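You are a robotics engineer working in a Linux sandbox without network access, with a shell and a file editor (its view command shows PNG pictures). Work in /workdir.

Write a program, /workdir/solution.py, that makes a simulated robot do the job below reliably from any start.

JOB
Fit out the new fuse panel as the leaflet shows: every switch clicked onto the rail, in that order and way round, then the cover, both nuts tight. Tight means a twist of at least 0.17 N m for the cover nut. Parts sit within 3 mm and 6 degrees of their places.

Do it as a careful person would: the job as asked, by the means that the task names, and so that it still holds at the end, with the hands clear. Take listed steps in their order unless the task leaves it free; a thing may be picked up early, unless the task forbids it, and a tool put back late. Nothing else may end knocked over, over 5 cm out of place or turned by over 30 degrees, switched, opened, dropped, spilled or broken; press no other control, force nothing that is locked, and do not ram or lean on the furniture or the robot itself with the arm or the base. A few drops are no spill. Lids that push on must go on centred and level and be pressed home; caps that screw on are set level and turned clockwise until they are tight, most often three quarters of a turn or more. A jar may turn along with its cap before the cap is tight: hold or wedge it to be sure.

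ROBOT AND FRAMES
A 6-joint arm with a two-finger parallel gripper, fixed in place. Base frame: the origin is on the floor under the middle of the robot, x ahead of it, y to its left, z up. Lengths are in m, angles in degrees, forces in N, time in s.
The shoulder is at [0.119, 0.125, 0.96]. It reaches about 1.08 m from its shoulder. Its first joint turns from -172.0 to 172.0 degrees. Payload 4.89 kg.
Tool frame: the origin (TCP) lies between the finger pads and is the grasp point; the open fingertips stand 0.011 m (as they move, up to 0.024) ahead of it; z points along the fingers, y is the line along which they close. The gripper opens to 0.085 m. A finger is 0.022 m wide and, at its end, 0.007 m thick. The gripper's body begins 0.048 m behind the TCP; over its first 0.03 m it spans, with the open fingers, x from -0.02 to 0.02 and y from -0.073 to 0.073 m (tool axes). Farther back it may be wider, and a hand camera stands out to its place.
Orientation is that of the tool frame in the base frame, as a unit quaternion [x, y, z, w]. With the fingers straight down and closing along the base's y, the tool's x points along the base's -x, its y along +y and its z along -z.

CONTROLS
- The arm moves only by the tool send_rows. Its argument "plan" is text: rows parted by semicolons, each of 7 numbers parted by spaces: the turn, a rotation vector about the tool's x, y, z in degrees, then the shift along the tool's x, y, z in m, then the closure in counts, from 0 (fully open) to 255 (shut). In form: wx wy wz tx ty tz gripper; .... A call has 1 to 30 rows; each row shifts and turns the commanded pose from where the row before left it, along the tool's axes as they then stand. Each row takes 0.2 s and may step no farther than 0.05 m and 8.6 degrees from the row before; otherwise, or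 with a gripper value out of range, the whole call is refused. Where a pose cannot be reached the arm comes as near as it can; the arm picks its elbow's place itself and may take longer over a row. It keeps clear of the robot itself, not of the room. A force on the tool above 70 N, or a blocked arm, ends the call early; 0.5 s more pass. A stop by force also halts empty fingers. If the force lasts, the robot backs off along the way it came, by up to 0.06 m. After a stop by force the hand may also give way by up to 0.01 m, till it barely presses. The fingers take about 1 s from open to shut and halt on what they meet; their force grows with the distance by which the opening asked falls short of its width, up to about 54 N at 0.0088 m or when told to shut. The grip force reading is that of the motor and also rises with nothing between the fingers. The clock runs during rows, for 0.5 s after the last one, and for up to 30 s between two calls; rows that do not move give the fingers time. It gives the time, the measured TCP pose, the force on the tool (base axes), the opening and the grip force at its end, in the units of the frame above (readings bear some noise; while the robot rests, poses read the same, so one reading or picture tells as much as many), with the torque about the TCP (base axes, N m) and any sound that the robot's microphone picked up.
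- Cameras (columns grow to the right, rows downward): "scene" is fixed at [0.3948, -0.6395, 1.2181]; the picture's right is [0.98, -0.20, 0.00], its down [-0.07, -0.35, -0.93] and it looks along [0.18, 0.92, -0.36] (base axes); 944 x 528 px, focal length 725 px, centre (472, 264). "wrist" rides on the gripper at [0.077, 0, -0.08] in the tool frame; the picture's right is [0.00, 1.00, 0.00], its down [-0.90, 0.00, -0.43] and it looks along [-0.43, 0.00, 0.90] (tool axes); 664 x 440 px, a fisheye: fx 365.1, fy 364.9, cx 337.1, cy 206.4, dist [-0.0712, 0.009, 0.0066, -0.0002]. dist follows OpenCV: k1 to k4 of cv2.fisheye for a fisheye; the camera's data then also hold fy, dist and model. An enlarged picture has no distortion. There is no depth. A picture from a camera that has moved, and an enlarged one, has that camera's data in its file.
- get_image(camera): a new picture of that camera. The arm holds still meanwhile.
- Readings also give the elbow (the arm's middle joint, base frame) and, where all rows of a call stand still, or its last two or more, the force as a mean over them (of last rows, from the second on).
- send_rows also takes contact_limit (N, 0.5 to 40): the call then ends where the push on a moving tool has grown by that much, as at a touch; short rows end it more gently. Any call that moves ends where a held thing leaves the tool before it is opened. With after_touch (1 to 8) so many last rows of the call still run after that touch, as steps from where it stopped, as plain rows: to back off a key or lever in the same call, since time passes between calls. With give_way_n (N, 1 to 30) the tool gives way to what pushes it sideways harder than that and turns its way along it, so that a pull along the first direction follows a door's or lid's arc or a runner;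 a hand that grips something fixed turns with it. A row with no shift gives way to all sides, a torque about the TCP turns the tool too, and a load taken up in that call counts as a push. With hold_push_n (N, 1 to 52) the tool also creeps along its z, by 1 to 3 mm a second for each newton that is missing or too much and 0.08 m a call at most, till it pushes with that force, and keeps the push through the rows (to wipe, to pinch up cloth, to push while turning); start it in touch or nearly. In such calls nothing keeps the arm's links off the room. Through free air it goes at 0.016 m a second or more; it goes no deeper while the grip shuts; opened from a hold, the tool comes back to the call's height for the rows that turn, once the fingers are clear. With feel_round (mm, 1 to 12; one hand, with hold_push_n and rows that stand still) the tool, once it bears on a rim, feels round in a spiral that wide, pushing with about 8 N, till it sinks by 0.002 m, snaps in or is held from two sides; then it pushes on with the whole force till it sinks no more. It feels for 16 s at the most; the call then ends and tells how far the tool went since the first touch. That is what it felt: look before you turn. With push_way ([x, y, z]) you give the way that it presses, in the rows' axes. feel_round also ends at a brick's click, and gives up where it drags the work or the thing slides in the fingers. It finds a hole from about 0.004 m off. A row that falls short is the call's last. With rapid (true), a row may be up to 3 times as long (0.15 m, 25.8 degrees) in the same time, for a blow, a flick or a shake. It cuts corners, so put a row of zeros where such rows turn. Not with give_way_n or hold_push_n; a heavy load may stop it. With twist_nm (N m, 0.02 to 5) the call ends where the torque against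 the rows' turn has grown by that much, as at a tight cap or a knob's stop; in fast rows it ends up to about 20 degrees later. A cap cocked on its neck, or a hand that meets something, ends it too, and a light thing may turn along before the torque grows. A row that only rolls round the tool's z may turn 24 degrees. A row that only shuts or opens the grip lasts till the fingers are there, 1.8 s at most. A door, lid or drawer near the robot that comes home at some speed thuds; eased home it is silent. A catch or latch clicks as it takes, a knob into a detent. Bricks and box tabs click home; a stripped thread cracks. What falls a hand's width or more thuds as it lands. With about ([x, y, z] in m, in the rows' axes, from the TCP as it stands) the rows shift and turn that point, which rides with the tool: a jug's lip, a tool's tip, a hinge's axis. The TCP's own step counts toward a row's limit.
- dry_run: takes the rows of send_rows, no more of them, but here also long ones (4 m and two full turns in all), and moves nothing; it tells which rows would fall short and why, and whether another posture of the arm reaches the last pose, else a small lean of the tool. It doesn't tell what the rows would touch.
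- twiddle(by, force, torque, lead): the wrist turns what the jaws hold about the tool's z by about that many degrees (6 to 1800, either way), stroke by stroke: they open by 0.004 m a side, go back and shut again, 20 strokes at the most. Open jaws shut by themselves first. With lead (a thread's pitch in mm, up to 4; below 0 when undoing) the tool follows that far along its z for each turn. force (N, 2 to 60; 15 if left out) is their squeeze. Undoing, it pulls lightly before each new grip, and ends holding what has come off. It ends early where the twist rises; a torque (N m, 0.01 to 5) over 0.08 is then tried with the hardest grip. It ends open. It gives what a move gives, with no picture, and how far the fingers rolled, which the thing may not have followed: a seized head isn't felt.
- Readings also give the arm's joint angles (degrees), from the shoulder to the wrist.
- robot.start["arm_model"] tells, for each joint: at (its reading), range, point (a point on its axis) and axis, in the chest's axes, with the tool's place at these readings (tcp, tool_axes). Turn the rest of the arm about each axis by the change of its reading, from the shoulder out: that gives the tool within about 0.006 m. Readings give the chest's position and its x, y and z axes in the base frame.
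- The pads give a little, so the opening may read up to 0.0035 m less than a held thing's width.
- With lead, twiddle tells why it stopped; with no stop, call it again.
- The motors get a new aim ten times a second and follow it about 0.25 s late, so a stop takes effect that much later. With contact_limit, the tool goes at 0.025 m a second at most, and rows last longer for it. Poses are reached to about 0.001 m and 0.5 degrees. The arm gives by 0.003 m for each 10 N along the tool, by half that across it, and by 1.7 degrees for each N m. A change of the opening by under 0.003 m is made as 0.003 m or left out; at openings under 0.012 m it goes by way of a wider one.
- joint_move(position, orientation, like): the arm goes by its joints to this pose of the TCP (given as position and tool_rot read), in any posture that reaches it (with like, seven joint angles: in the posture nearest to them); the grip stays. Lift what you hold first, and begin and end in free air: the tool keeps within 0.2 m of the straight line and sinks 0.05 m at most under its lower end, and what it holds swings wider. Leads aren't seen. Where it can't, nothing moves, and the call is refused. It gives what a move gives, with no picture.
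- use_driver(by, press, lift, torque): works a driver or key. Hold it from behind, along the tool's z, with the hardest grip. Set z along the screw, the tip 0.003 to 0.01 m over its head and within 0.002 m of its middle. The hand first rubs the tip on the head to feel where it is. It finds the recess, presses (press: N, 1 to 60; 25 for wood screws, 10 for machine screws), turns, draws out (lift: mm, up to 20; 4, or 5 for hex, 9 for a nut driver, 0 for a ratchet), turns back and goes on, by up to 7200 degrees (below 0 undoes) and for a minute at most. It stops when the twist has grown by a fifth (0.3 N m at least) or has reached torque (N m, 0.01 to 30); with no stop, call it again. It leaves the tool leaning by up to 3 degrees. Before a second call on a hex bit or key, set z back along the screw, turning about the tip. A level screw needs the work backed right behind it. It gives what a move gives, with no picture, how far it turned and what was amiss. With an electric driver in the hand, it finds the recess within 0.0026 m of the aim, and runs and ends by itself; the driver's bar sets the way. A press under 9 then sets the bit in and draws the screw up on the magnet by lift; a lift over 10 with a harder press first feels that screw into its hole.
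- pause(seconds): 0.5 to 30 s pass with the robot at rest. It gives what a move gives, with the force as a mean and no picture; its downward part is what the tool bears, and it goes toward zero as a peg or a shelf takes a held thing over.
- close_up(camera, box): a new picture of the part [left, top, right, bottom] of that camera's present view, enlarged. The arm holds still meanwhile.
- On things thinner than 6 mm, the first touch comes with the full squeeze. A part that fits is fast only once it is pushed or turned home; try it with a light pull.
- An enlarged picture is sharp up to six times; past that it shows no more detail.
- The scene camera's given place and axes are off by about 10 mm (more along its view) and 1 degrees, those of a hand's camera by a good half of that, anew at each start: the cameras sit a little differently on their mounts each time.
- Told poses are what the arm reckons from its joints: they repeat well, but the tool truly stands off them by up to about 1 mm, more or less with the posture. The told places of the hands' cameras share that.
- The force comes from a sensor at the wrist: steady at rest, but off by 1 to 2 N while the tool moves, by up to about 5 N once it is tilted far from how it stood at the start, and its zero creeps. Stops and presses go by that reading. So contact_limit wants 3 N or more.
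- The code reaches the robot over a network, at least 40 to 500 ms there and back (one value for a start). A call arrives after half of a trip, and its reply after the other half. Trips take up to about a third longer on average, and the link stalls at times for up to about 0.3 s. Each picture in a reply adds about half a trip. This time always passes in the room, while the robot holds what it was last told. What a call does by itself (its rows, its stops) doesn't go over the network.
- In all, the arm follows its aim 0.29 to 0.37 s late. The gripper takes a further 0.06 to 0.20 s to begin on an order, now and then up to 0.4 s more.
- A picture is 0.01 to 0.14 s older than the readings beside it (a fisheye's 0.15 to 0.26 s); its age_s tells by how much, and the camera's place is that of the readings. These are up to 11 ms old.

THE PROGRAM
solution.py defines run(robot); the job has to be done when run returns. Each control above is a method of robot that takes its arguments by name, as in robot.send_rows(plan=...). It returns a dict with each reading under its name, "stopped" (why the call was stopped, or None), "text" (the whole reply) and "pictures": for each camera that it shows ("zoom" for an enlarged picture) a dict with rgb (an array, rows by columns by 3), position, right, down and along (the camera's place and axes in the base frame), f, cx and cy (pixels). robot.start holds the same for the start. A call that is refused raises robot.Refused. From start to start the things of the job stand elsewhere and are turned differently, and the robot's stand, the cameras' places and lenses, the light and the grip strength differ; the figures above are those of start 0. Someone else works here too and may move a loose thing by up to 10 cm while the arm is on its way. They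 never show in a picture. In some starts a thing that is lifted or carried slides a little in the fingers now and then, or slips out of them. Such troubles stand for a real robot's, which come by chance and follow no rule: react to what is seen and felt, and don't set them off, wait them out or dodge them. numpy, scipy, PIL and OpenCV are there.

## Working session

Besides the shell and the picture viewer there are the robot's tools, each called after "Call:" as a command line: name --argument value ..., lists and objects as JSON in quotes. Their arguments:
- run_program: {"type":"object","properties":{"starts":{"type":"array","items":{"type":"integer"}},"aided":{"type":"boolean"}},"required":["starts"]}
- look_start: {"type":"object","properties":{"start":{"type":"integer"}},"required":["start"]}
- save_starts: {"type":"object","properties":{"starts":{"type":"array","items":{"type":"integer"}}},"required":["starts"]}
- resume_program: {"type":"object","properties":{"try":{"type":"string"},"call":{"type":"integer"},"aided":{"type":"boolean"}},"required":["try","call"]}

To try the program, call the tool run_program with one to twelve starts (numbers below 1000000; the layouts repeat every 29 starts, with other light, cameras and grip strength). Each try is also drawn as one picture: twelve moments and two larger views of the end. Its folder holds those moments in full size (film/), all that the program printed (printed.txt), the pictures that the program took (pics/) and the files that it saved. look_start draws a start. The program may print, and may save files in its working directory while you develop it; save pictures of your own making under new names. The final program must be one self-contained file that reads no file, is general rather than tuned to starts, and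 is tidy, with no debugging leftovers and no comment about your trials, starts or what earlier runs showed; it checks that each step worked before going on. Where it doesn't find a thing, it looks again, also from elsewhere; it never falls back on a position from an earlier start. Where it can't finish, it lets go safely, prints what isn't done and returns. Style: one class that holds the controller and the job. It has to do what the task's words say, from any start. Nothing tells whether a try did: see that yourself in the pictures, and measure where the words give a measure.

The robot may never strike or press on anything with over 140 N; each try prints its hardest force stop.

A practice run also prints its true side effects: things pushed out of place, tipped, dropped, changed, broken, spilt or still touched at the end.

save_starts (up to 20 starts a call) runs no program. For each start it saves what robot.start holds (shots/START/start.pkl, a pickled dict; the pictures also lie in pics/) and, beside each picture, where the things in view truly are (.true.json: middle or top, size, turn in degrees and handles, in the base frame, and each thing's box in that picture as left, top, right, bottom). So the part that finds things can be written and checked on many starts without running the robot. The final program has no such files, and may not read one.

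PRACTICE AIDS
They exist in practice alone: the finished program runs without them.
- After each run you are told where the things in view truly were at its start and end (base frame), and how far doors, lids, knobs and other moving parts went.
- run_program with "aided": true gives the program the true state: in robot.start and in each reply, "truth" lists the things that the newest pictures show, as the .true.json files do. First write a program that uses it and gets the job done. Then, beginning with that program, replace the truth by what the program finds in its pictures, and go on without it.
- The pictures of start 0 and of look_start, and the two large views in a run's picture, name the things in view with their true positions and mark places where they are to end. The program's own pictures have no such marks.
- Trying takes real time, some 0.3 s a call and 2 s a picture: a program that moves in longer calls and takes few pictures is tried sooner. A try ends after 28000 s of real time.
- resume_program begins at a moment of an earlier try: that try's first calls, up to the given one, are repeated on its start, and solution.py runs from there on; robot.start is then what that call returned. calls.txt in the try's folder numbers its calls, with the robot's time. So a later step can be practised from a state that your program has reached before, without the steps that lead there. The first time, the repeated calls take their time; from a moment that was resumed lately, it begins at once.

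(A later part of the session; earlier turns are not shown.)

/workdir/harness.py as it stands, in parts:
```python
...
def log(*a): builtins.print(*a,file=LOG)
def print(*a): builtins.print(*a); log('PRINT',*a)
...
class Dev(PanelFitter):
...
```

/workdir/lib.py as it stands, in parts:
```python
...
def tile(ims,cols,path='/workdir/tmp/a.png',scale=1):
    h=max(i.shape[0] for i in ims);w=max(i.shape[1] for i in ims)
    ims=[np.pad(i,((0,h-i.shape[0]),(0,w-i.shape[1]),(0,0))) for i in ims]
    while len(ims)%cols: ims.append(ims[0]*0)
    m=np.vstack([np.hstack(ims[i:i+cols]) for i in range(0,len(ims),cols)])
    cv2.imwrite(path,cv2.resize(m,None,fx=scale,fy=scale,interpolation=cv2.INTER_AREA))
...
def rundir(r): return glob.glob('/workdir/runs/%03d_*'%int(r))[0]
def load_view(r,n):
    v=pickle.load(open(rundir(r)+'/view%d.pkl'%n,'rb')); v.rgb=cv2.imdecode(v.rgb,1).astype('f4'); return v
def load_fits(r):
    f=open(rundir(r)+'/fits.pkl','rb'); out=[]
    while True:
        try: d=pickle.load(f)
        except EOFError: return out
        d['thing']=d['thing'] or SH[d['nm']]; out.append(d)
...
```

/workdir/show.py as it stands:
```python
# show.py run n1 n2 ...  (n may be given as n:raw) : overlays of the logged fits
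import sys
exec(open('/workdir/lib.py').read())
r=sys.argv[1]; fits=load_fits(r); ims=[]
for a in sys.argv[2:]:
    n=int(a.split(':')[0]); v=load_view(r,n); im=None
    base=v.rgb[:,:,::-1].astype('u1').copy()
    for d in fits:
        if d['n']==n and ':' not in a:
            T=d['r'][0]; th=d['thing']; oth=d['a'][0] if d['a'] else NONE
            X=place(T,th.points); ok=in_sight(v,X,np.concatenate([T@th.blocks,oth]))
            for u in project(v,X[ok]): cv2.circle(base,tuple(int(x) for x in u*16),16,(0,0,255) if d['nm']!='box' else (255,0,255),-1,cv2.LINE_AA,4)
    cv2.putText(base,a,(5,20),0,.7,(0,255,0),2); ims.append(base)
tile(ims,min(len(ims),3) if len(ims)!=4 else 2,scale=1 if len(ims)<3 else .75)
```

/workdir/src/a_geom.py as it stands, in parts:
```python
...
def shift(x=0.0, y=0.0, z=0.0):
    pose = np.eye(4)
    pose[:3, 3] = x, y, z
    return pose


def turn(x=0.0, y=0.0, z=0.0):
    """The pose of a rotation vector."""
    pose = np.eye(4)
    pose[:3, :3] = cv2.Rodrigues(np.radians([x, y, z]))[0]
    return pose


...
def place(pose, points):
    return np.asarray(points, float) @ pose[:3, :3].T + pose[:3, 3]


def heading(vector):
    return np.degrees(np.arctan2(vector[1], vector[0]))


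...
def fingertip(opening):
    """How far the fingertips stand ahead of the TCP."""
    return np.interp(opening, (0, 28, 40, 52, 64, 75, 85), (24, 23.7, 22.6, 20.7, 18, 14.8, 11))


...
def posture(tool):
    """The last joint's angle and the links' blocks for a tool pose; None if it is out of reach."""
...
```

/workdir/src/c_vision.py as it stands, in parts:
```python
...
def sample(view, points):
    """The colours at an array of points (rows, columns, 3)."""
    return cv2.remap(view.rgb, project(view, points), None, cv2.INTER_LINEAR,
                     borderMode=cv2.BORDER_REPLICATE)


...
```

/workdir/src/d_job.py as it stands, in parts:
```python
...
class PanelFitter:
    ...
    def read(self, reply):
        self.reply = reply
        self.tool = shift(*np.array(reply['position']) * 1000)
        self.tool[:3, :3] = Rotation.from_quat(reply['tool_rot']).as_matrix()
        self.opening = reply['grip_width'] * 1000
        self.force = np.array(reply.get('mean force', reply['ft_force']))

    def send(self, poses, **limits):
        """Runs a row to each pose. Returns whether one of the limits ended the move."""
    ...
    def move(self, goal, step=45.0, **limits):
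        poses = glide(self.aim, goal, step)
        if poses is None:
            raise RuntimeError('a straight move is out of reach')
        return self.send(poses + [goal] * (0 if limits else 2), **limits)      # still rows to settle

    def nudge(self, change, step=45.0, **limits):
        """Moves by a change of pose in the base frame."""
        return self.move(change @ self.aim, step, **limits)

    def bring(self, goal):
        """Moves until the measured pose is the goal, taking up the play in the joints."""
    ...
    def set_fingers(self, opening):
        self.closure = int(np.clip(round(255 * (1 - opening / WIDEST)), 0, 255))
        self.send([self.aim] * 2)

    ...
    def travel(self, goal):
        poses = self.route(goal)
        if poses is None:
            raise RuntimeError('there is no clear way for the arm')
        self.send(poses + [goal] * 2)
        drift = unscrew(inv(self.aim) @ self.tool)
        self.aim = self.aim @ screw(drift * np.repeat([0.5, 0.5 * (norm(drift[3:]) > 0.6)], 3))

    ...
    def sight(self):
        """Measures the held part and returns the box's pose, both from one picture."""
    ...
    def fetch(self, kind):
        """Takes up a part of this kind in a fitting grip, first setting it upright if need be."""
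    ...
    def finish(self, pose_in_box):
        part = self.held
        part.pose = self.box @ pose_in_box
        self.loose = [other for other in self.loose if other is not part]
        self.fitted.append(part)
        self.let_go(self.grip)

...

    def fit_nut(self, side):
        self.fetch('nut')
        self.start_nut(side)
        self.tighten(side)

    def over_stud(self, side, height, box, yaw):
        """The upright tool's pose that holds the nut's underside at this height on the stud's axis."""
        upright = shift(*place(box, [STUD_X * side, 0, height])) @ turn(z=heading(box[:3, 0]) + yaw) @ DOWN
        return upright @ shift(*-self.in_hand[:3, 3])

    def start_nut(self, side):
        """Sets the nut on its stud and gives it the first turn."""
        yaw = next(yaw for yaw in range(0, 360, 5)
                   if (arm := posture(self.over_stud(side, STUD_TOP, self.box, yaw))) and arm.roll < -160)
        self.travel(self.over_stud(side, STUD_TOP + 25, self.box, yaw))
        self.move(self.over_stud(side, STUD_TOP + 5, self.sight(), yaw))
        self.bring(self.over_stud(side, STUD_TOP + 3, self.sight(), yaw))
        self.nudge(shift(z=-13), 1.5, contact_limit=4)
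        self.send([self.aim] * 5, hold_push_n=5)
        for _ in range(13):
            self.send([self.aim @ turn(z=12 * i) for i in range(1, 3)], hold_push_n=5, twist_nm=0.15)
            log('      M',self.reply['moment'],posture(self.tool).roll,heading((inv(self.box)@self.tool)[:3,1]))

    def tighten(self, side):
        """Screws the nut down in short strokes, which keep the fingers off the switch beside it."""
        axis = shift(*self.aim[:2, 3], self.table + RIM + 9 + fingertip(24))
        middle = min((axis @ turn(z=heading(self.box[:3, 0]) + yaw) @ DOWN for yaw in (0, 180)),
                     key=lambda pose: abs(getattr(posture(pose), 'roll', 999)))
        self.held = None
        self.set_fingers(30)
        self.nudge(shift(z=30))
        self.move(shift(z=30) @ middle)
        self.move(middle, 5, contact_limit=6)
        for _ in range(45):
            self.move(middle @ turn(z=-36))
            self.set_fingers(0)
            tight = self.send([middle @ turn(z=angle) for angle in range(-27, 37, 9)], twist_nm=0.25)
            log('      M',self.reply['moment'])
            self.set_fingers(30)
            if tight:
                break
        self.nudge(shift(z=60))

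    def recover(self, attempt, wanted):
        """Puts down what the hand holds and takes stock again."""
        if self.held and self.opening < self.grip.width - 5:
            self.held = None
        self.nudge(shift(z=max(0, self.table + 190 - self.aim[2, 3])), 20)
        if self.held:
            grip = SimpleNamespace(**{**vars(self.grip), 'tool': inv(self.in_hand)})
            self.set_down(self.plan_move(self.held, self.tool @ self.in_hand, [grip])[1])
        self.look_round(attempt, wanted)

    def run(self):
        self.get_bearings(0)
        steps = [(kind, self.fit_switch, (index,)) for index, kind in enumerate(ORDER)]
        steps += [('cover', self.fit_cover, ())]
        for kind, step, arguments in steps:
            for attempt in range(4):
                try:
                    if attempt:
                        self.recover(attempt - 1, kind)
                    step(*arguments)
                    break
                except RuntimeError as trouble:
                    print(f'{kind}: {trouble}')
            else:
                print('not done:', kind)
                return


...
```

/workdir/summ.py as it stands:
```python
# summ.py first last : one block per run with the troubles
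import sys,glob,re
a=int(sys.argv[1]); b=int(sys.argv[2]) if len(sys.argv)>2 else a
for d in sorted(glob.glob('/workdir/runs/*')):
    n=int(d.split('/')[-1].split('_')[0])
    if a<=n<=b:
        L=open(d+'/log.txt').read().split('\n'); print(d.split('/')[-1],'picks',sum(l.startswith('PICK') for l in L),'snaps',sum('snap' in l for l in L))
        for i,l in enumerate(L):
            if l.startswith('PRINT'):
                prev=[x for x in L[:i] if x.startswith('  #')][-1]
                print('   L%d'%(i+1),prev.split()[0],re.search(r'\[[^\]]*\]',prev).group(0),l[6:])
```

```bash
cd /workdir && python3 - <<'E'
p='src/d_job.py'; s=open(p).read()
old=s[s.index("    def fit_nut(self"):s.index("    def recover")]
new='''    def fit_nut(self, side):
        self.fetch('nut')
        self.start_nut(side)
        self.tighten()

    def start_nut(self, side):
        """Sets the nut on its stud and gives it most of a turn, without letting go."""
        def over_stud(box, x, y, height):
            spot = place(box, [STUD_X * side + x, y, height])
            return shift(*spot) @ turn(z=yaw) @ DOWN @ shift(*-self.in_hand[:3, 3])

        for yaw in range(0, 360, 5):
            arm = posture(over_stud(self.box, 0, 0, STUD_TOP))
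            if arm and arm.roll < -160:
                break
        self.travel(over_stud(self.box, 0, 0, STUD_TOP + 25))
        box = self.sight()
        if norm(self.in_hand[:2, 2]) > 0.07 or abs(self.in_hand[0, 3]) > 4:
            raise RuntimeError('the nut sits badly in the fingers')
        self.move(over_stud(box, 0, 0, STUD_TOP + 5))
        for x, y in ((0, 0), (0, 0), (1, 0), (-1, 0), (0, 1), (0, -1)):
            self.bring(over_stud(self.sight(), x, y, STUD_TOP + 4))
            above = self.tool[2, 3]
            self.nudge(shift(z=-15), 1.5, contact_limit=4)
            self.send([self.aim] * 4, hold_push_n=5)
            if above - self.tool[2, 3] > 10:
                break
            self.nudge(shift(z=above - self.tool[2, 3] + 3))
            self.aim = self.tool
        else:
            raise RuntimeError('the nut did not go onto its stud')
        if self.send([self.aim @ turn(z=12 * i) for i in range(1, 27)], hold_push_n=5, twist_nm=0.15):
            raise RuntimeError('the nut binds on its stud')
        self.finish(shift(STUD_X * side, 0, RIM + 3))

    def tighten(self):
        """Screws the nut down in short strokes, which keep the fingers off the switch beside it."""
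        self.aim = shift(z=self.tool[2, 3] - self.aim[2, 3]) @ self.aim
        axis = shift(*(self.aim @ self.in_hand)[:2, 3], self.table + RIM + 9 + fingertip(24))
        middle = min((axis @ turn(z=heading(self.box[:3, 0]) + yaw) @ DOWN for yaw in (0, 180)),
                     key=lambda pose: abs(getattr(posture(pose), 'roll', 999)))
        self.move(shift(z=30) @ middle)
        self.set_fingers(30)
        if self.move(middle, 5, contact_limit=6):
            raise RuntimeError('the fingers did not get down to the nut')
        for stroke in range(45):
            self.send([middle @ turn(z=angle) for angle in (12, -12, -36, -36)[2 * (stroke == 0) // 2:]])
            self.set_fingers(0)
            idle = self.reply['moment'][2]
            tight = self.send([middle @ turn(z=angle) @ shift(z=1) for angle in range(-27, 37, 9)],
                              twist_nm=0.25) and idle - self.reply['moment'][2] > 0.2
            log('      M',idle,self.reply['moment'])
            self.set_fingers(30)
            self.move(middle @ turn(z=36))
            if tight:
                break
        self.nudge(shift(z=60))

'''
new=new.replace("""            self.send([middle @ turn(z=angle) for angle in (12, -12, -36, -36)[2 * (stroke == 0) // 2:]])
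""","""            self.move(middle @ turn(z=-36))
""").replace("""            self.move(middle @ turn(z=36))
""","")
s=s.replace(old,new)
s=s.replace("""        steps += [('cover', self.fit_cover, ())]
""","""        steps += [('cover', self.fit_cover, ())] + [('nut', self.fit_nut, (side,)) for side in (-1, 1)]
""")
open(p,'w').write(s)
E
cat > solution.py <<'E'
exec(open('/workdir/harness.py').read())
def run(robot):
    Dev(robot).run()
E
```

```text
(no output)
```

Call:
run_program --starts '[3,5,6,7,8,9]'

```text
start 3: the program ran to its end; ended at 1492 s after 708 calls; force stops 0; side effects: none; picture: runs/028_start3/film.png
truly, at the start (base frame, m): fuse panel cover middle [0.512, 0.243, 0.749], turned -44.0 degrees; main switch middle [0.775, 0.194, 0.758], turned 144.0 degrees; earth trip switch middle [0.343, 0.665, 0.758], turned 160.0 degrees; grey breaker middle [0.333, 0.462, 0.779], turned -21.0 degrees; grey breaker middle [0.894, 0.096, 0.779], turned -13.0 degrees; blue breaker middle [0.672, 0.121, 0.779], turned -56.0 degrees; blue breaker middle [0.485, 0.646, 0.779], turned -80.0 degrees; orange breaker middle [0.739, 0.074, 0.779], turned -46.0 degrees; green breaker middle [0.412, 0.452, 0.779], turned -41.0 degrees; yellow breaker middle [0.398, 0.586, 0.779], turned -19.0 degrees; green breaker middle [0.901, 0.189, 0.779], turned -35.0 degrees; cover nut middle [0.296, 0.369, 0.747], turned -67.0 degrees; cover nut middle [0.872, 0.263, 0.747], turned 69.0 degrees
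truly, at the end (base frame, m): fuse panel cover middle [0.65, 0.368, 0.815], turned -45.0 degrees; main switch middle [0.586, 0.432, 0.796], turned -45.0 degrees; earth trip switch middle [0.612, 0.406, 0.796], turned -45.0 degrees; grey breaker middle [0.631, 0.387, 0.796], turned -45.0 degrees; grey breaker middle [0.644, 0.374, 0.796], turned -45.0 degrees; blue breaker middle [0.657, 0.361, 0.796], turned -45.0 degrees; blue breaker middle [0.67, 0.348, 0.796], turned -45.0 degrees; orange breaker middle [0.683, 0.336, 0.796], turned -45.0 degrees; green breaker middle [0.696, 0.323, 0.796], turned -45.0 degrees; yellow breaker middle [0.708, 0.31, 0.796], turned -45.0 degrees; green breaker middle [0.721, 0.297, 0.796], turned -45.0 degrees; cover nut middle [0.555, 0.463, 0.816], turned 168.0 degrees; cover nut middle [0.746, 0.272, 0.816], turned -85.0 degrees; fuse panel leaflet middle [0.861, 0.543, 0.873], turned -31.0 degrees
red: the red part slipped out of the fingers
black: the black part slipped out of the fingers
blue: the blue part slipped out of the fingers

start 5: the program ran to its end; ended at 1360 s after 623 calls; force stops 0; side effects: none; picture: runs/028_start5/film.png
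truly, at the start (base frame, m): fuse panel cover middle [0.502, 0.303, 0.749], turned -42.0 degrees; main switch middle [0.746, 0.034, 0.758], turned -71.0 degrees; earth trip switch middle [0.673, 0.581, 0.779], turned -128.0 degrees; grey breaker middle [0.382, 0.498, 0.779], turned -43.0 degrees; grey breaker middle [0.927, 0.239, 0.779], turned -51.0 degrees; blue breaker middle [0.705, 0.222, 0.779], turned -36.0 degrees; blue breaker middle [0.47, 0.801, 0.779], turned -72.0 degrees; orange breaker middle [0.692, 0.119, 0.779], turned -51.0 degrees; green breaker middle [0.363, 0.578, 0.779], turned -27.0 degrees; yellow breaker middle [0.324, 0.671, 0.779], turned -15.0 degrees; green breaker middle [0.835, 0.297, 0.779], turned -63.0 degrees; cover nut middle [0.181, 0.57, 0.747], turned -76.0 degrees; cover nut middle [0.86, 0.137, 0.747], turned -98.0 degrees
truly, at the end (base frame, m): fuse panel cover middle [0.615, 0.475, 0.815], turned -45.0 degrees; main switch middle [0.551, 0.538, 0.796], turned -45.0 degrees; earth trip switch middle [0.577, 0.512, 0.796], turned -45.0 degrees; grey breaker middle [0.596, 0.493, 0.796], turned -45.0 degrees; grey breaker middle [0.609, 0.48, 0.796], turned -45.0 degrees; blue breaker middle [0.622, 0.467, 0.796], turned -45.0 degrees; blue breaker middle [0.634, 0.454, 0.796], turned -45.0 degrees; orange breaker middle [0.647, 0.442, 0.796], turned -45.0 degrees; green breaker middle [0.686, 0.403, 0.796], turned -45.0 degrees; yellow breaker middle [0.673, 0.416, 0.796], turned -45.0 degrees; green breaker middle [0.66, 0.429, 0.796], turned -45.0 degrees; cover nut middle [0.711, 0.378, 0.816], turned 142.0 degrees; cover nut middle [0.52, 0.569, 0.816], turned 157.0 degrees; fuse panel leaflet middle [0.852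, 0.617, 0.873], turned -41.0 degrees
nut: no nut part is in sight

start 6: the program ran to its end; ended at 1425 s after 615 calls; force stops 0; side effects: none; picture: runs/028_start6/film.png
truly, at the start (base frame, m): fuse panel cover middle [0.474, 0.218, 0.749], turned -50.0 degrees; main switch middle [0.753, 0.2, 0.779], turned -41.0 degrees; earth trip switch middle [0.265, 0.691, 0.758], turned -48.0 degrees; grey breaker middle [0.328, 0.554, 0.779], turned -44.0 degrees; grey breaker middle [0.872, 0.104, 0.779], turned -16.0 degrees; blue breaker middle [0.613, 0.086, 0.779], turned -41.0 degrees; blue breaker middle [0.393, 0.632, 0.779], turned -13.0 degrees; orange breaker middle [0.671, 0.064, 0.779], turned -60.0 degrees; green breaker middle [0.353, 0.491, 0.779], turned -73.0 degrees; yellow breaker middle [0.262, 0.366, 0.779], turned -58.0 degrees; green breaker middle [0.846, 0.163, 0.779], turned -51.0 degrees; cover nut middle [0.264, 0.475, 0.747], turned 86.0 degrees; cover nut middle [0.771, 0.082, 0.747], turned -103.0 degrees
truly, at the end (base frame, m): fuse panel cover middle [0.58, 0.368, 0.815], turned -45.0 degrees; main switch middle [0.515, 0.432, 0.796], turned -45.0 degrees; earth trip switch middle [0.541, 0.406, 0.796], turned 135.0 degrees; grey breaker middle [0.561, 0.387, 0.796], turned -45.0 degrees; grey breaker middle [0.573, 0.374, 0.796], turned -45.0 degrees; blue breaker middle [0.586, 0.361, 0.796], turned -45.0 degrees; blue breaker middle [0.599, 0.348, 0.796], turned -45.0 degrees; orange breaker middle [0.612, 0.336, 0.796], turned -45.0 degrees; green breaker middle [0.625, 0.323, 0.796], turned -45.0 degrees; yellow breaker middle [0.638, 0.31, 0.796], turned -45.0 degrees; green breaker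 middle [0.651, 0.297, 0.796], turned -45.0 degrees; cover nut middle [0.484, 0.463, 0.816], turned -36.0 degrees; cover nut middle [0.675, 0.272, 0.816], turned 101.0 degrees; fuse panel leaflet middle [0.822, 0.458, 0.873], turned -52.0 degrees
nut: the fingers met something on the way to the nut part

start 7: the program ran to its end; ended at 1142 s after 610 calls; force stops 0; side effects: none; picture: runs/028_start7/film.png
truly, at the start (base frame, m): fuse panel cover middle [0.502, 0.252, 0.749], turned 138.0 degrees; main switch middle [0.971, 0.112, 0.758], turned 81.0 degrees; earth trip switch middle [0.496, 0.727, 0.758], turned -161.0 degrees; grey breaker middle [0.405, 0.592, 0.779], turned -21.0 degrees; grey breaker middle [0.817, 0.12, 0.779], turned -32.0 degrees; blue breaker middle [0.677, 0.144, 0.779], turned -37.0 degrees; blue breaker middle [0.378, 0.68, 0.779], turned -27.0 degrees; orange breaker middle [0.674, 0.079, 0.779], turned -46.0 degrees; green breaker middle [0.312, 0.395, 0.779], turned -30.0 degrees; yellow breaker middle [0.267, 0.564, 0.779], turned -16.0 degrees; green breaker middle [0.821, 0.255, 0.779], turned -26.0 degrees; cover nut middle [0.234, 0.68, 0.747], turned 141.0 degrees; cover nut middle [0.736, 0.129, 0.747], turned -94.0 degrees
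truly, at the end (base frame, m): fuse panel cover middle [0.614, 0.403, 0.815], turned -45.0 degrees; main switch middle [0.551, 0.467, 0.796], turned -45.0 degrees; earth trip switch middle [0.577, 0.442, 0.796], turned -45.0 degrees; grey breaker middle [0.596, 0.422, 0.796], turned -45.0 degrees; grey breaker middle [0.609, 0.409, 0.796], turned -45.0 degrees; blue breaker middle [0.634, 0.384, 0.796], turned -45.0 degrees; blue breaker middle [0.622, 0.397, 0.796], turned -45.0 degrees; orange breaker middle [0.647, 0.371, 0.796], turned -45.0 degrees; green breaker middle [0.66, 0.358, 0.796], turned -45.0 degrees; yellow breaker middle [0.673, 0.345, 0.796], turned -45.0 degrees; green breaker middle [0.686, 0.332, 0.796], turned -45.0 degrees; cover nut middle [0.52, 0.499, 0.816], turned 23.0 degrees; cover nut middle [0.711, 0.308, 0.816], turned 122.0 degrees; fuse panel leaflet middle [0.835, 0.54, 0.873], turned -40.0 degrees

start 8: the program ran to its end; ended at 575 s after 217 calls; force stops 0; side effects: none; picture: runs/028_start8/film.png
truly, at the start (base frame, m): fuse panel cover middle [0.507, 0.119, 0.749], turned -46.0 degrees; main switch middle [0.84, 0.076, 0.758], turned -4.0 degrees; earth trip switch middle [0.404, 0.59, 0.758], turned -8.0 degrees; grey breaker middle [0.444, 0.4, 0.779], turned -63.0 degrees; grey breaker middle [0.958, -0.041, 0.779], turned -42.0 degrees; blue breaker middle [0.64, -0.078, 0.779], turned -46.0 degrees; blue breaker middle [0.482, 0.501, 0.779], turned -13.0 degrees; orange breaker middle [0.78, -0.078, 0.779], turned -61.0 degrees; green breaker middle [0.33, 0.244, 0.779], turned -45.0 degrees; yellow breaker middle [0.33, 0.341, 0.779], turned -39.0 degrees; green breaker middle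 [0.876, 0.001, 0.779], turned -66.0 degrees; cover nut middle [0.541, 0.404, 0.747], turned -127.0 degrees; cover nut middle [0.832, -0.129, 0.747], turned -156.0 degrees
truly, at the end (base frame, m): fuse panel cover middle [0.507, 0.119, 0.749], turned -46.0 degrees; main switch middle [0.84, 0.076, 0.758], turned -4.0 degrees; earth trip switch middle [0.404, 0.59, 0.758], turned -8.0 degrees; grey breaker middle [0.444, 0.4, 0.779], turned -63.0 degrees; grey breaker middle [0.958, -0.041, 0.779], turned -42.0 degrees; blue breaker middle [0.64, -0.078, 0.779], turned -46.0 degrees; blue breaker middle [0.482, 0.501, 0.779], turned -13.0 degrees; orange breaker middle [0.78, -0.078, 0.779], turned -61.0 degrees; green breaker middle [0.33, 0.244, 0.779], turned -45.0 degrees; yellow breaker middle [0.33, 0.341, 0.779], turned -39.0 degrees; green breaker middle [0.876, 0.001, 0.779], turned -66.0 degrees; cover nut middle [0.832, -0.129, 0.747], turned -156.0 degrees
red: no red part is in sight
red: the red part was not found
red: the red part was not found
red: the red part was not found
not done: red

start 9: the program ran to its end; ended at 1232 s after 595 calls; force stops 0; side effects: none; picture: runs/028_start9/film.png
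truly, at the start (base frame, m): fuse panel cover middle [0.497, 0.19, 0.749], turned -50.0 degrees; main switch middle [0.776, 0.117, 0.779], turned -42.0 degrees; earth trip switch middle [0.238, 0.532, 0.758], turned -163.0 degrees; grey breaker middle [0.356, 0.411, 0.779], turned -35.0 degrees; grey breaker middle [0.886, -0.014, 0.779], turned -35.0 degrees; blue breaker middle [0.666, 0.05, 0.779], turned -57.0 degrees; blue breaker middle [0.4, 0.573, 0.779], turned -32.0 degrees; orange breaker middle [0.751, 0.022, 0.779], turned -50.0 degrees; green breaker middle [0.416, 0.391, 0.779], turned -57.0 degrees; yellow breaker middle [0.29, 0.43, 0.779], turned -30.0 degrees; green breaker middle [0.851, 0.068, 0.779], turned -33.0 degrees; cover nut middle [0.519, 0.519, 0.747], turned -159.0 degrees
truly, at the end (base frame, m): fuse panel cover middle [0.651, 0.296, 0.815], turned -45.0 degrees; main switch middle [0.586, 0.361, 0.796], turned -45.0 degrees; earth trip switch middle [0.612, 0.336, 0.796], turned -45.0 degrees; grey breaker middle [0.631, 0.316, 0.796], turned -45.0 degrees; grey breaker middle [0.644, 0.303, 0.796], turned -45.0 degrees; blue breaker middle [0.657, 0.291, 0.796], turned -45.0 degrees; blue breaker middle [0.67, 0.278, 0.796], turned -45.0 degrees; orange breaker middle [0.683, 0.265, 0.796], turned -45.0 degrees; green breaker middle [0.696, 0.252, 0.796], turned -45.0 degrees; yellow breaker middle [0.708, 0.239, 0.796], turned -45.0 degrees; green breaker middle [0.721, 0.226, 0.796], turned -45.0 degrees; cover nut middle [0.746, 0.202, 0.816], turned 37.0 degrees; cover nut middle [0.555, 0.392, 0.816], turned 71.0 degrees; fuse panel leaflet middle [0.902, 0.45, 0.873], turned -59.0 degrees
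```

```bash
cd /workdir; python3 summ.py 28
```

```text
028_start3 picks 19 snaps 10
   L117 #80 [204.5  -0.3 199.4] red: the red part slipped out of the fingers
   L200 #138 [-453.8  -17.9  109.5] black: the black part slipped out of the fingers
   L437 #284 [-303.3   76.4  200.6] blue: the blue part slipped out of the fingers
028_start5 picks 16 snaps 10
   L754 #471 [-135.2    0.   158.6] nut: no nut part is in sight
028_start6 picks 15 snaps 11
   L730 #464 [338.  -62.   95.7] nut: the fingers met something on the way to the nut part
028_start7 picks 16 snaps 10
028_start8 picks 0 snaps 0
   L5 #2 [ 505.7   65.  1109.9] red: no red part is in sight
   L14 #77 [303.8 -45.5 385.2] red: the red part was not found
   L23 #139 [ 446.6 -244.6  384. ] red: the red part was not found
   L32 #197 [ 386.1 -137.8  385.4] red: the red part was not found
   L33 #197 [ 386.1 -137.8  385.4] not done: red
028_start9 picks 14 snaps 10
```

```bash
cd /workdir && grep STOCK runs/028_start8/log.txt | cut -c1-900 | head -2; grep STOCK runs/028_start5/log.txt | cut -c1-200; sed -n '715,735p' runs/028_start6/log.txt | cut -c1-190; grep -n "snap\|FIT_" runs/028_start6/log.txt | cut -c1-150 | head -12
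```

```text
STOCK 22.8s mount [ 0.57  2.78 -3.86 -0.45  0.07 -0.3 ] box [650.09 226.07 739.85] missing ['red'] [('cover', [-26.0, -177.0, -0.0]), ('nut', [380.0, -123.0, 0.0]), ('black', [211.0, 3.0, 18.0]), ('nut', [-203.0, 49.0, -0.0]), ('green', [319.0, 0.0, 0.0]), ('orange', [307.0, -124.0, 0.0]), ('grey', [407.0, 29.0, -0.0]), ('yellow', [-308.0, -145.0, -0.0]), ('blue', [-313.0, 75.0, 0.0]), ('blue', [208.0, -223.0, 0.0]), ('green', [-237.0, -214.0, -0.0]), ('grey', [-269.0, -23.0, 0.0])]
STOCK 12.2s mount [ 0.57  2.78 -3.86 -0.45  0.07 -0.3 ] box [650.09 226.07 739.85] missing ['red'] [('cover', [-26.0, -177.0, -0.0]), ('black', [210.0, 3.0, 18.0]), ('nut', [380.0, -122.0, 0.0]), ('nut', [-203.0, 49.0, 0.0]), ('green', [319.0, 0.0, 0.0]), ('orange', [307.0, -124.0, 0.0]), ('grey', [407.0, 29.0, -0.0]), ('yellow', [-308.0, -145.0, 0.0]), ('blue', [-313.0, 75.0, 0.0]), ('blue', [208.0, -223.0, 0.0]), ('green', [-239.0, -214.0, 0.0]), ('grey', [-269.0, -23.0, 0.0])]
STOCK 29.2s mount [-8.42  2.95 -1.22  0.58  0.03  0.04] box [615.3  474.03 740.16] missing ['nut'] [('cover', [41.0, -201.0, 0.0]), ('nut', [411.0, -65.0, -0.0]), ('red', [369.0, -202.0, 18.0]), ('yel
STOCK 2.2s mount [-8.42  2.95 -1.22  0.58  0.03  0.04] box [615.3  474.03 740.16] missing [] [('nut', [-375.0, -239.0, 0.0])]
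  #455 t1026 8 {'twist_nm': 0.25} [-134.5    0.1   98. ] lag [0. 0. 0.] [-0.  0. -0.] F [-0.1  1.7 -0.1] w23.2  stopped in row 3: the torque grew by the amount as 
      M -0.02 [-0.07, 0.02, -0.41]
  #456 t1027 2  [-134.5    0.1   98. ] lag [0. 0. 0.] [ 0.16 -0.03  1.28] F [ 0.1  0.7 -0.2] w30.5   
  #457 t1029 4  [-134.4   -0.   158.6] lag [ 0.1 -0.1  0.6] [ 0.16 -0.03  1.28] F [-0.1  0.3 -0.4] w30.5   
FIT_NUT #457 1
PICK #457 nut
  #458 t1031 2  [-134.4   -0.   158.5] lag [ 0.1 -0.1  0.5] [ 0.16 -0.03  1.28] F [-0.1  0.6 -0.7] w33.3   
  #459 t1036 17  [338.4 -56.   89.5] lag [ 1.  10.3 -0.2] [-0.04  0.11  1.37] F [ 0.3  0.8 -0.3] w33.3   
CONFIRM #459 nut
      fit nut sup 0.85 n 71 [-0.13 -0.93 -0.03  0.   -0.   -0.  ]
  #461 t1038 3  [337.8 -61.8  61.5] lag [ 0.6  5.4 -0.2] [-0.04  0.11  0.9 ] F [ 0.1  0.8 -0.4] w33.3   
  #462 t1041 5 {'contact_limit': 6} [338.1 -61.8  35.8] lag [0.8 5.4 0. ] [-0.15  0.06  0.9 ] F [0.1 0.8 0.1] w33.3  stopped in row 5: the force on the tool changed by 
LET_GO #462
  #463 t1042 2  [338.2 -61.9  36.1] lag [0.9 5.3 0.3] [-0.04  0.11  0.9 ] F [-0.   0.8 -0.4] w33.3   
  #464 t1045 6  [338.  -62.   95.7] lag [ 0.7  5.2 -0.1] [-0.04  0.11  0.9 ] F [-0.1  0.5 -0.7] w33.3   
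PRINT nut: the fingers met something on the way to the nut part
RECOVER #464 0 nut
  #465 t1047 7  [337.7 -62.2 189.8] lag [ 0.4  5.  -0.2] [-0.04  0.11  0.9 ] F [ 0.   0.7 -0.4] w33.3   
  #466 t1050 2  [337.7 -62.2 189.7] lag [ 0.4  5.  -0.3] [-0.04  0.11  0.9 ] F [ 0.2  0.7 -0.6] w84.8   
STOCK 2.2s mount [ 2.47  1.58  4.85 -0.07  0.15  0.18] box [581.21 367.1  740.05] missing [] [('nut', [337.0, -66.0, 0.0])]
FIT_NUT #484 1
4:FIT_SWITCH #34 0
48:  #56 t134 5  [-90.5  -0.2  88.9] lag [ 0.3 -0.3 15.7] [ 0.34 -0.35 -0.25] F [-0.9 -7.7 35.6] w44.7 snap  
53:FIT_SWITCH #59 1
135:  #99 t222 5  [-54.8  -0.3  89.3] lag [ 0.4 -1.1 13.7] [-0.36 -0.66 -0.07] F [ 0.8 -8.6 29. ] w44.7 snap  
140:FIT_SWITCH #102 2
188:  #128 t282 7  [-23.6  -0.2  92.8] lag [ 1.1 -0.9 -0.4] [ 0.    0.12 -0.03] F [ 6.8 -0.7 -0.2] w44.7 snap  
204:  #138 t301 5  [-22.5  -0.2  92.5] lag [ 0.3 -0.9 13.7] [ 0.23 -0.58 -0.09] F [ 1.7 -7.9 31.2] w44.7 snap  
209:FIT_SWITCH #141 3
248:  #162 t351 5  [-5.  -0.2 93.3] lag [ 0.7 -0.8 10.4] [-0.1  -0.59  0.11] F [ 1.5 -6.7 22. ] w44.7 snap  
253:FIT_SWITCH #165 4
289:  #182 t392 5  [14.  -0.3 88.6] lag [ 0.4 -0.2  6.3] [ 0.17 -0.44  0.11] F [ 0.5 -3.2 14.1] w44.7 snap  
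294:FIT_SWITCH #185 5
```

```bash
cd /workdir && grep -c crack runs/028*/log.txt | tr '\n' ' '; grep -h -A1 "torque grew" runs/028*/log.txt | grep " M " | tr '\n' ' '; sed -n '53,135p' runs/028_start6/log.txt | grep -v "fit brk\|fit nut\|  #" | cut -c1-130
```

```text
runs/028_start3/log.txt:0 runs/028_start5/log.txt:0 runs/028_start6/log.txt:0 runs/028_start7/log.txt:0 runs/028_start8/log.txt:0 runs/028_start9/log.txt:0       M 0.0 [0.09, -0.01, -0.39]       M 0.0 [0.13, -0.25, -0.27]       M -0.01 [-0.11, 0.02, -0.24]       M -0.01 [-0.06, 0.06, -0.25]       M -0.04 [0.15, -0.16, -0.19]       M -0.02 [-0.07, 0.02, -0.41]       M -0.02 [-0.1, 0.1, -0.36]       M 0.0 [0.08, -0.09, -0.22]       M 0.02 [0.08, -0.27, -0.22]       M 0.04 [0.07, 0.02, -0.4]       M 0.01 [0.01, -0.06, -0.17]       M 0.05 [-0.03, -0.03, -0.23] FIT_SWITCH #59 1
PLAN_MOVE #59 black
   plan 1.4s width 45 grip [-25.16   0.    71.28   0.   130.     0.  ] goal [-451.34    5.62    0.      0.      0.     15.06]
PICK #59 black
CONFIRM #61 black
      fit dbl sup 0.75 n 214 [ 0.43 -0.4  -0.36 -0.04 -0.    0.  ]
CONFIRM #64 black
      fit dbl sup 0.83 n 174 [ 0.42 -0.12  0.35  0.06 -0.    0.  ]
SET_DOWN #68
MEASURE_HELD #70
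      fit dbl sup 0.59 n 153 [ 1.05 -0.22 -0.01 -0.14 -0.77  0.02]
      fit dbl sup 0.59 n 154 [ 1.11 -0.23  0.03 -0.13 -0.93 -0.01]
   slide [ 0.98 -0.06 -0.3   0.31 -0.71 -0.27]
MEASURE_HELD #72
      fit dbl sup 0.62 n 156 [-0.59 -0.05 -0.14  0.01  0.45  0.04]
      fit dbl sup 0.64 n 156 [-0.68 -0.02 -0.39  0.19  1.23  0.26]
   slide [ 0.95 -0.14 -0.35  0.27 -0.25 -0.28]
LET_GO #74
CONFIRM #76 black
      fit dbl sup 0.67 n 219 [ 1.32  0.54 -0.24  0.   -0.   -0.44]
      fit cov sup 0.83 n 71 [-1.28 -1.02 -0.03  0.   -0.   -0.38]
PICK #77 black
CONFIRM #79 black
      fit dbl sup 0.60 n 258 [-0.56 -0.08 -0.37  0.   -0.    0.14]
CONFIRM #82 black
      fit dbl sup 0.66 n 228 [-0.06  0.2  -0.41  0.   -0.   -0.06]
SIGHT #87
MEASURE_HELD #88
      fit dbl sup 0.58 n 215 [ 0.18 -0.2  -0.7   0.03 -0.48  0.11]
      fit dbl sup 0.56 n 218 [-0.11 -0.12 -0.49  0.17  0.42  0.11]
   slide [ 0.4  -0.23  1.34 -0.25 -0.42 -0.24]
      fit box sup 0.72 n 442 [-0.27  0.09  0.12  0.11 -0.12  0.03]
SIGHT #90
MEASURE_HELD #91
      fit dbl sup 0.53 n 129 [ 0.65 -0.12 -0.02 -0.14 -0.31 -0.06]
      fit dbl sup 0.53 n 129 [ 0.72 -0.16 -0.06 -0.2  -0.34 -0.08]
   slide [ 0.13 -0.17  1.36 -0.11 -0.73 -0.18]
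      fit box sup 0.62 n 357 [-0.14 -0.11  0.15  0.1  -0.1   0.08]
PRESS_HOME #96
```

```bash
cd /workdir && sed -i "s|def rundir(r): .*|def rundir(r): return glob.glob('/workdir/runs/%03d_start%s'%(int(str(r).split('_')[0]),(str(r).split('_')+['*'])[1]))[0]|" lib.py && python3 - <<'E'
import re
L=open('/workdir/runs/028_start6/log.txt').read().split('\n')[53:135]
print([int(l.split('#')[1].split()[0])+1 for l in L if l.startswith(('CONFIRM','SIGHT'))])
E
```

```text
[62, 65, 77, 80, 83, 88, 91]
```

```bash
cd /workdir && python3 show.py 28_6 62 65 80 83 88:raw 91:raw
```

```text
(no output)
```

View /workdir/tmp/a.png

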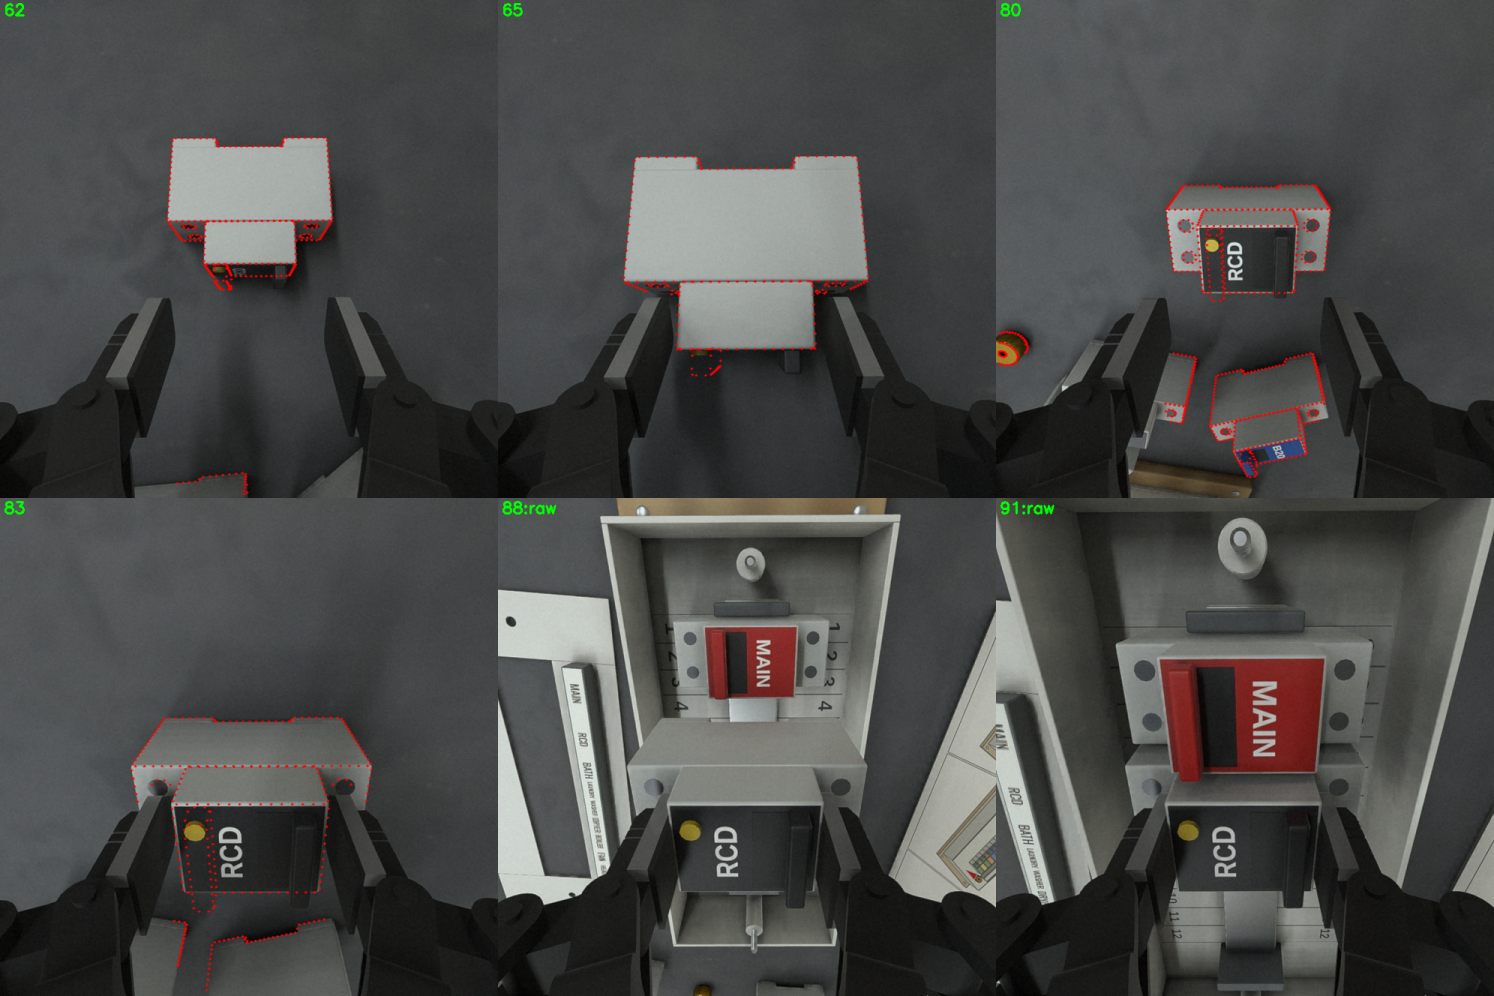

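```bash
cd /workdir && cat > tmp/t1.py <<'E'
exec(open('/workdir/lib.py').read())
import re
ims=[]
for r in ('28_6','28_3','28_9'):
    fits=load_fits(r); L=open(rundir(r)+'/log.txt').read()
    ns=[int(x)+1 for x in re.findall(r'CONFIRM #(\d+)',L)]
    row=[]
    for n in ns:
        d=[f for f in fits if f['n']==n][0]; T=d['r'][0]; v=load_view(r,n)
        if d['nm'] in('brk','dbl') and T[2,2]>.9 and v.tool[2,3]>T[2,3]+110 and v.tool[2,2]<-.99:
            X,Y=np.meshgrid(np.arange(-19,19,.25),np.arange(25,-25,-.25))
            im=sample(v,place(T,np.dstack([X,Y,X*0+NOSE_TOP+.2])))[:,:,::-1].astype('u1').copy()
            for y in (-10,0,10): cv2.line(im,(0,100-4*y),(6,100-4*y),(0,255,0))
            row.append(im)
    ims+=(row+[row[0]*0]*10)[:10]
tile(ims,10)
E
python3 tmp/t1.py
```

```text
(no output)
```

View /workdir/tmp/a.png

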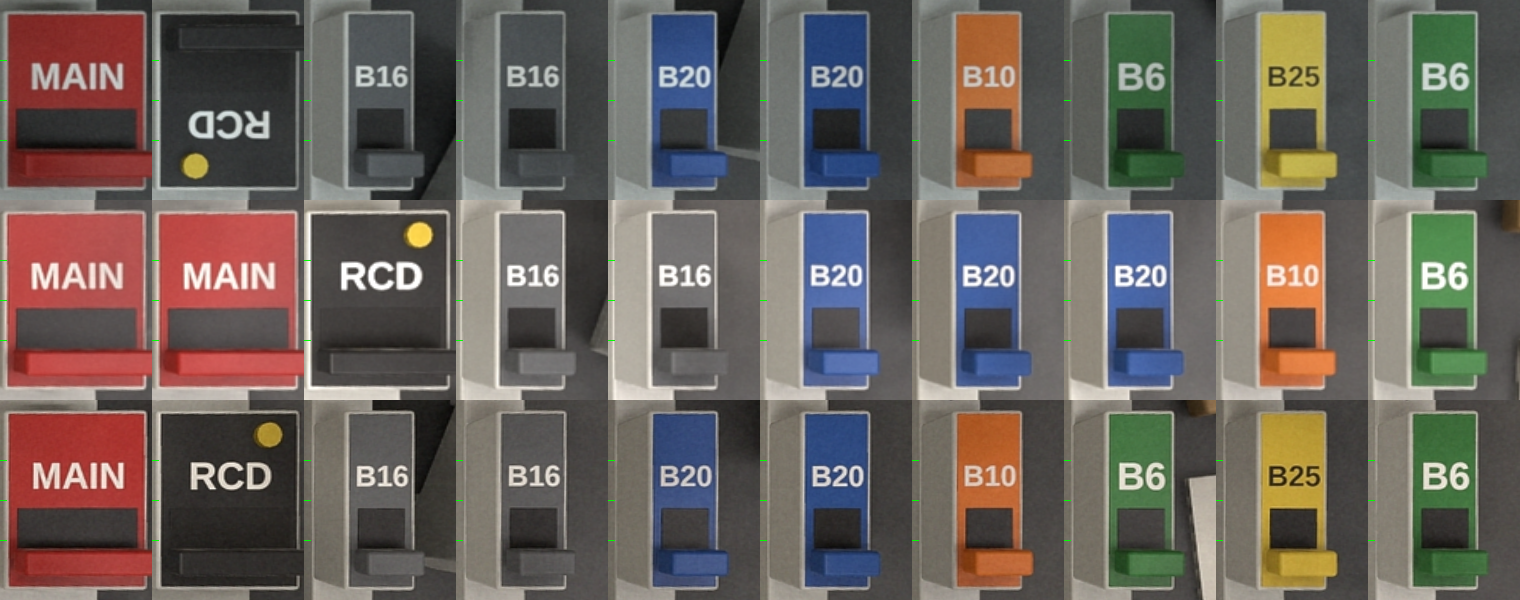

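```bash
cd /workdir && sed -n '126,208p' runs/028_start6/log.txt | grep "  #\|slide\|box" | sed -n '1,10p;19,60p' | cut -c1-150; grep -h slide runs/028*/log.txt | python3 -c "
import sys,numpy as np
a=np.array([[float(x) for x in l.split('[')[1].strip(']\n').split()] for l in sys.stdin]); print(len(a),a.mean(0).round(2),a.std(0).round(2)); print(a[(abs(a)>2.5).any(1)])"
```

```text
      fit box sup 0.62 n 357 [-0.14 -0.11  0.15  0.1  -0.1   0.08]
  #92 t207 3  [-54.4  -1.   99.4] lag [ 0.4 -0.8 -0.1] [-0.06 -0.16 -0.02] F [ 1.2  0.7 -1.4] w44.7   
  #93 t209 3  [-54.5  -0.7  99.3] lag [ 0.4 -1.  -0.2] [-0.31 -0.35 -0.04] F [ 2.4 -0.1 -2.1] w44.7   
  #94 t211 3  [-54.6  -0.5  99.4] lag [ 0.5 -1.1 -0.2] [-0.26 -0.41 -0.05] F [ 2.5 -0.6 -2.1] w44.7   
  #95 t212 3  [-54.6  -0.5  99.4] lag [ 0.6 -1.3 -0.3] [-0.29 -0.51 -0.07] F [ 2.5 -0.6 -2.1] w44.7   
  #96 t215 6 {'contact_limit': 7} [-54.5  -0.3  90.6] lag [ 0.7 -1.2  0. ] [-0.36 -0.66 -0.07] F [0.5 0.2 0.4] w44.7  stopped in row 6: the force on t
  #97 t217 5  [-54.3  -0.1  90.5] lag [ 0.9 -0.9  4.9] [-0.25 -0.62 -0.07] F [ 2.5 -2.7  8.8] w44.7   
  #98 t219 5  [-54.3   0.1  90.3] lag [ 0.9 -0.8  9.7] [-0.29 -0.51 -0.07] F [ 2.3 -5.  20. ] w44.7   
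  #99 t222 5  [-54.8  -0.3  89.3] lag [ 0.4 -1.1 13.7] [-0.36 -0.66 -0.07] F [ 0.8 -8.6 29. ] w44.7 snap  
  #100 t224 5  [-54.7  -0.3  89.3] lag [ 0.4 -1.2 -0.5] [-0.36 -0.66 -0.07] F [ 3.5 -0.2 -0.2] w44.7   
  #111 t246 3  [-306.   -46.   110.4] lag [-0.7 -0.1 -0.2] [-0.    0.   -0.08] F [-0.2 -0.2 -1.1] w44.7   
  #112 t250 15  [-20.   -1.2 174. ] lag [-0.  -1.2 -0.5] [ 0.02  0.26 -0.18] F [-0.2  0.2 -1.1] w44.7   
   slide [-0.32 -0.31 -0.12 -0.28  0.16 -0.06]
      fit box sup 0.72 n 524 [ 0.   -0.2   0.02  0.09 -0.12  0.01]
  #114 t253 3  [-20.6  -0.2 166.7] lag [-0.1 -0.1 -0.2] [ 0.16 -0.23 -0.17] F [-0.3 -0.1 -1. ] w44.7   
  #115 t257 7 {'contact_limit': 8} [-20.   -0.6  97.7] lag [ 0.4 -0.6 -0.2] [ 0.12 -0.12 -0.17] F [-0.3 -0.  -0.9] w44.7   
   slide [-0.46 -0.65  6.44 -0.45  1.65 -0.46]
      fit box sup 0.65 n 473 [-0.34 -0.38  0.07  0.08 -0.1   0.09]
  #117 t259 3  [-23.6  -0.6 104.2] lag [ 0.3 -0.7 -0.3] [ 0.19 -0.18 -0.26] F [ 1.  -0.2 -1.4] w44.7   
  #118 t261 3  [-23.6  -0.1 103.9] lag [ 0.6 -0.7 -0.8] [-0.2   0.   -0.27] F [ 2.9 -1.2 -0.8] w44.7   
  #119 t263 3  [-23.3   0.3 104.2] lag [ 1.  -0.5 -0.9] [-0.28  0.11 -0.33] F [ 2.7 -1.  -1.7] w44.7   
  #120 t265 3  [-23.7   0.2 104.5] lag [ 1.1 -0.5 -0.7] [-0.29 -0.37 -0.04] F [ 3.2 -0.1 -2.2] w44.7   
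  #121 t267 6 {'contact_limit': 7} [-23.2   0.7  95.1] lag [ 1.6 -0.   1.4] [-0.08 -0.28 -0.03] F [ 4.  -0.5  2.4] w44.7   
  #122 t269 5  [-23.2   0.7  94.8] lag [ 1.6 -0.   6.1] [-0.08 -0.28 -0.03] F [ 5.2 -1.7 12.7] w44.7   
  #123 t271 5  [-23.2   0.5  94.3] lag [ 1.6 -0.2 10.6] [-0.14 -0.43 -0.03] F [ 4.3 -3.8 23.4] w44.7   
  #124 t274 5  [-23.    0.   93.8] lag [ 1.8 -0.6 15.1] [ 0.13 -0.19 -0.03] F [ 3.8 -8.6 34.4] w44.7   
  #125 t276 4  [-22.9   0.1  93.8] lag [ 1.8 -0.6 19. ] [ 0.09 -0.09 -0.03] F [ 3.7 -9.8 41.4] w44.7   
  #126 t277 3  [-22.7   0.2  93.7] lag [ 2.1 -0.5 21. ] [ 0.09 -0.09 -0.03] F [  3.5 -10.7  45.9] w44.7   
  #127 t279 3  [-21.8   0.3  92.7] lag [ 3.  -0.4 21.5] [ 0.07 -0.34 -0.03] F [  4.9 -11.7  48.2] w44.7   
  #128 t282 7  [-23.6  -0.2  92.8] lag [ 1.1 -0.9 -0.4] [ 0.    0.12 -0.03] F [ 6.8 -0.7 -0.2] w44.7 snap  
  #129 t284 3  [-23.7  -0.2 103.2] lag [ 1.1 -0.9 -1.3] [-0.02 -0.13 -0.03] F [ 4.1 -0.  -4. ] w44.7 pop  
   slide [ 0.13 -0.5   4.68 -0.55  0.24 -0.38]
      fit box sup 0.64 n 472 [-0.08 -0.3   0.06  0.09 -0.12  0.09]
  #131 t286 3  [-23.1  -0.2 102.5] lag [-0.2 -0.3 -0.3] [ 0.04 -0.43  0.18] F [ 3.4  1.1 -0.3] w44.7   
  #132 t288 3  [-23.1  -0.2 102.5] lag [-0.3 -0.5 -0.4] [ 0.07 -0.69  0.28] F [ 2.6  0.8 -0.6] w44.7   
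  #133 t290 3  [-22.9  -0.4 102.5] lag [-0.1 -0.8 -0.6] [ 0.05 -0.84  0.03] F [ 3.5  0.1 -0.8] w44.7   
  #134 t292 3  [-22.6  -0.  102.2] lag [ 0.2 -0.7 -1. ] [-0.08 -0.71  0.28] F [ 4.1  0.5 -1.4] w44.7   
  #135 t294 6 {'contact_limit': 7} [-22.4   0.1  93.8] lag [ 0.5 -0.6  0. ] [ 0.02 -0.67  0.17] F [2.4 1.  0.1] w44.7  stopped in row 6: the force on 
  #136 t296 5  [-22.    0.5  93.6] lag [ 0.8 -0.2  4.8] [-0.07 -0.46 -0.09] F [ 3.6 -2.1 10.8] w44.7   
  #137 t298 5  [-22.1   0.6  93.3] lag [ 0.7 -0.1  9.5] [-0.13 -0.61 -0.09] F [ 4.4 -3.  21.2] w44.7   
  #138 t301 5  [-22.5  -0.2  92.5] lag [ 0.3 -0.9 13.7] [ 0.23 -0.58 -0.09] F [ 1.7 -7.9 31.2] w44.7 snap  
  #139 t303 5  [-22.7  -0.2  92.6] lag [ 0.1 -0.9 -0.4] [ 0.23 -0.58 -0.09] F [ 4.4 -0.3  0.5] w44.7   
  #140 t305 2  [-22.6  -0.3  92.6] lag [ 0.2 -1.  -0.4] [ 0.34 -0.54 -0.09] F [0.1 0.3 0.2] w54.0   
  #141 t307 5  [-23.6   0.3 152.8] lag [-1.1 -0.9 -0.2] [-0.09 -0.1  -0.19] F [-0.3 -0.2 -0.3] w54.0   
155 [-0.16 -0.29  0.63 -0.21 -0.35 -0.16] [0.78 0.34 0.93 0.28 0.67 0.24]
[[-0.46 -0.65  6.44 -0.45  1.65 -0.46]
 [ 0.13 -0.5   4.68 -0.55  0.24 -0.38]
 [-1.44 -0.12  5.15 -0.14 -0.44 -0.09]
 [-0.75 -0.5   5.8  -0.09 -1.2  -0.34]
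 [-2.94 -1.84  2.09 -1.14  5.16 -1.03]
 [ 2.61 -0.08  0.57  0.25 -1.61  0.02]]
```

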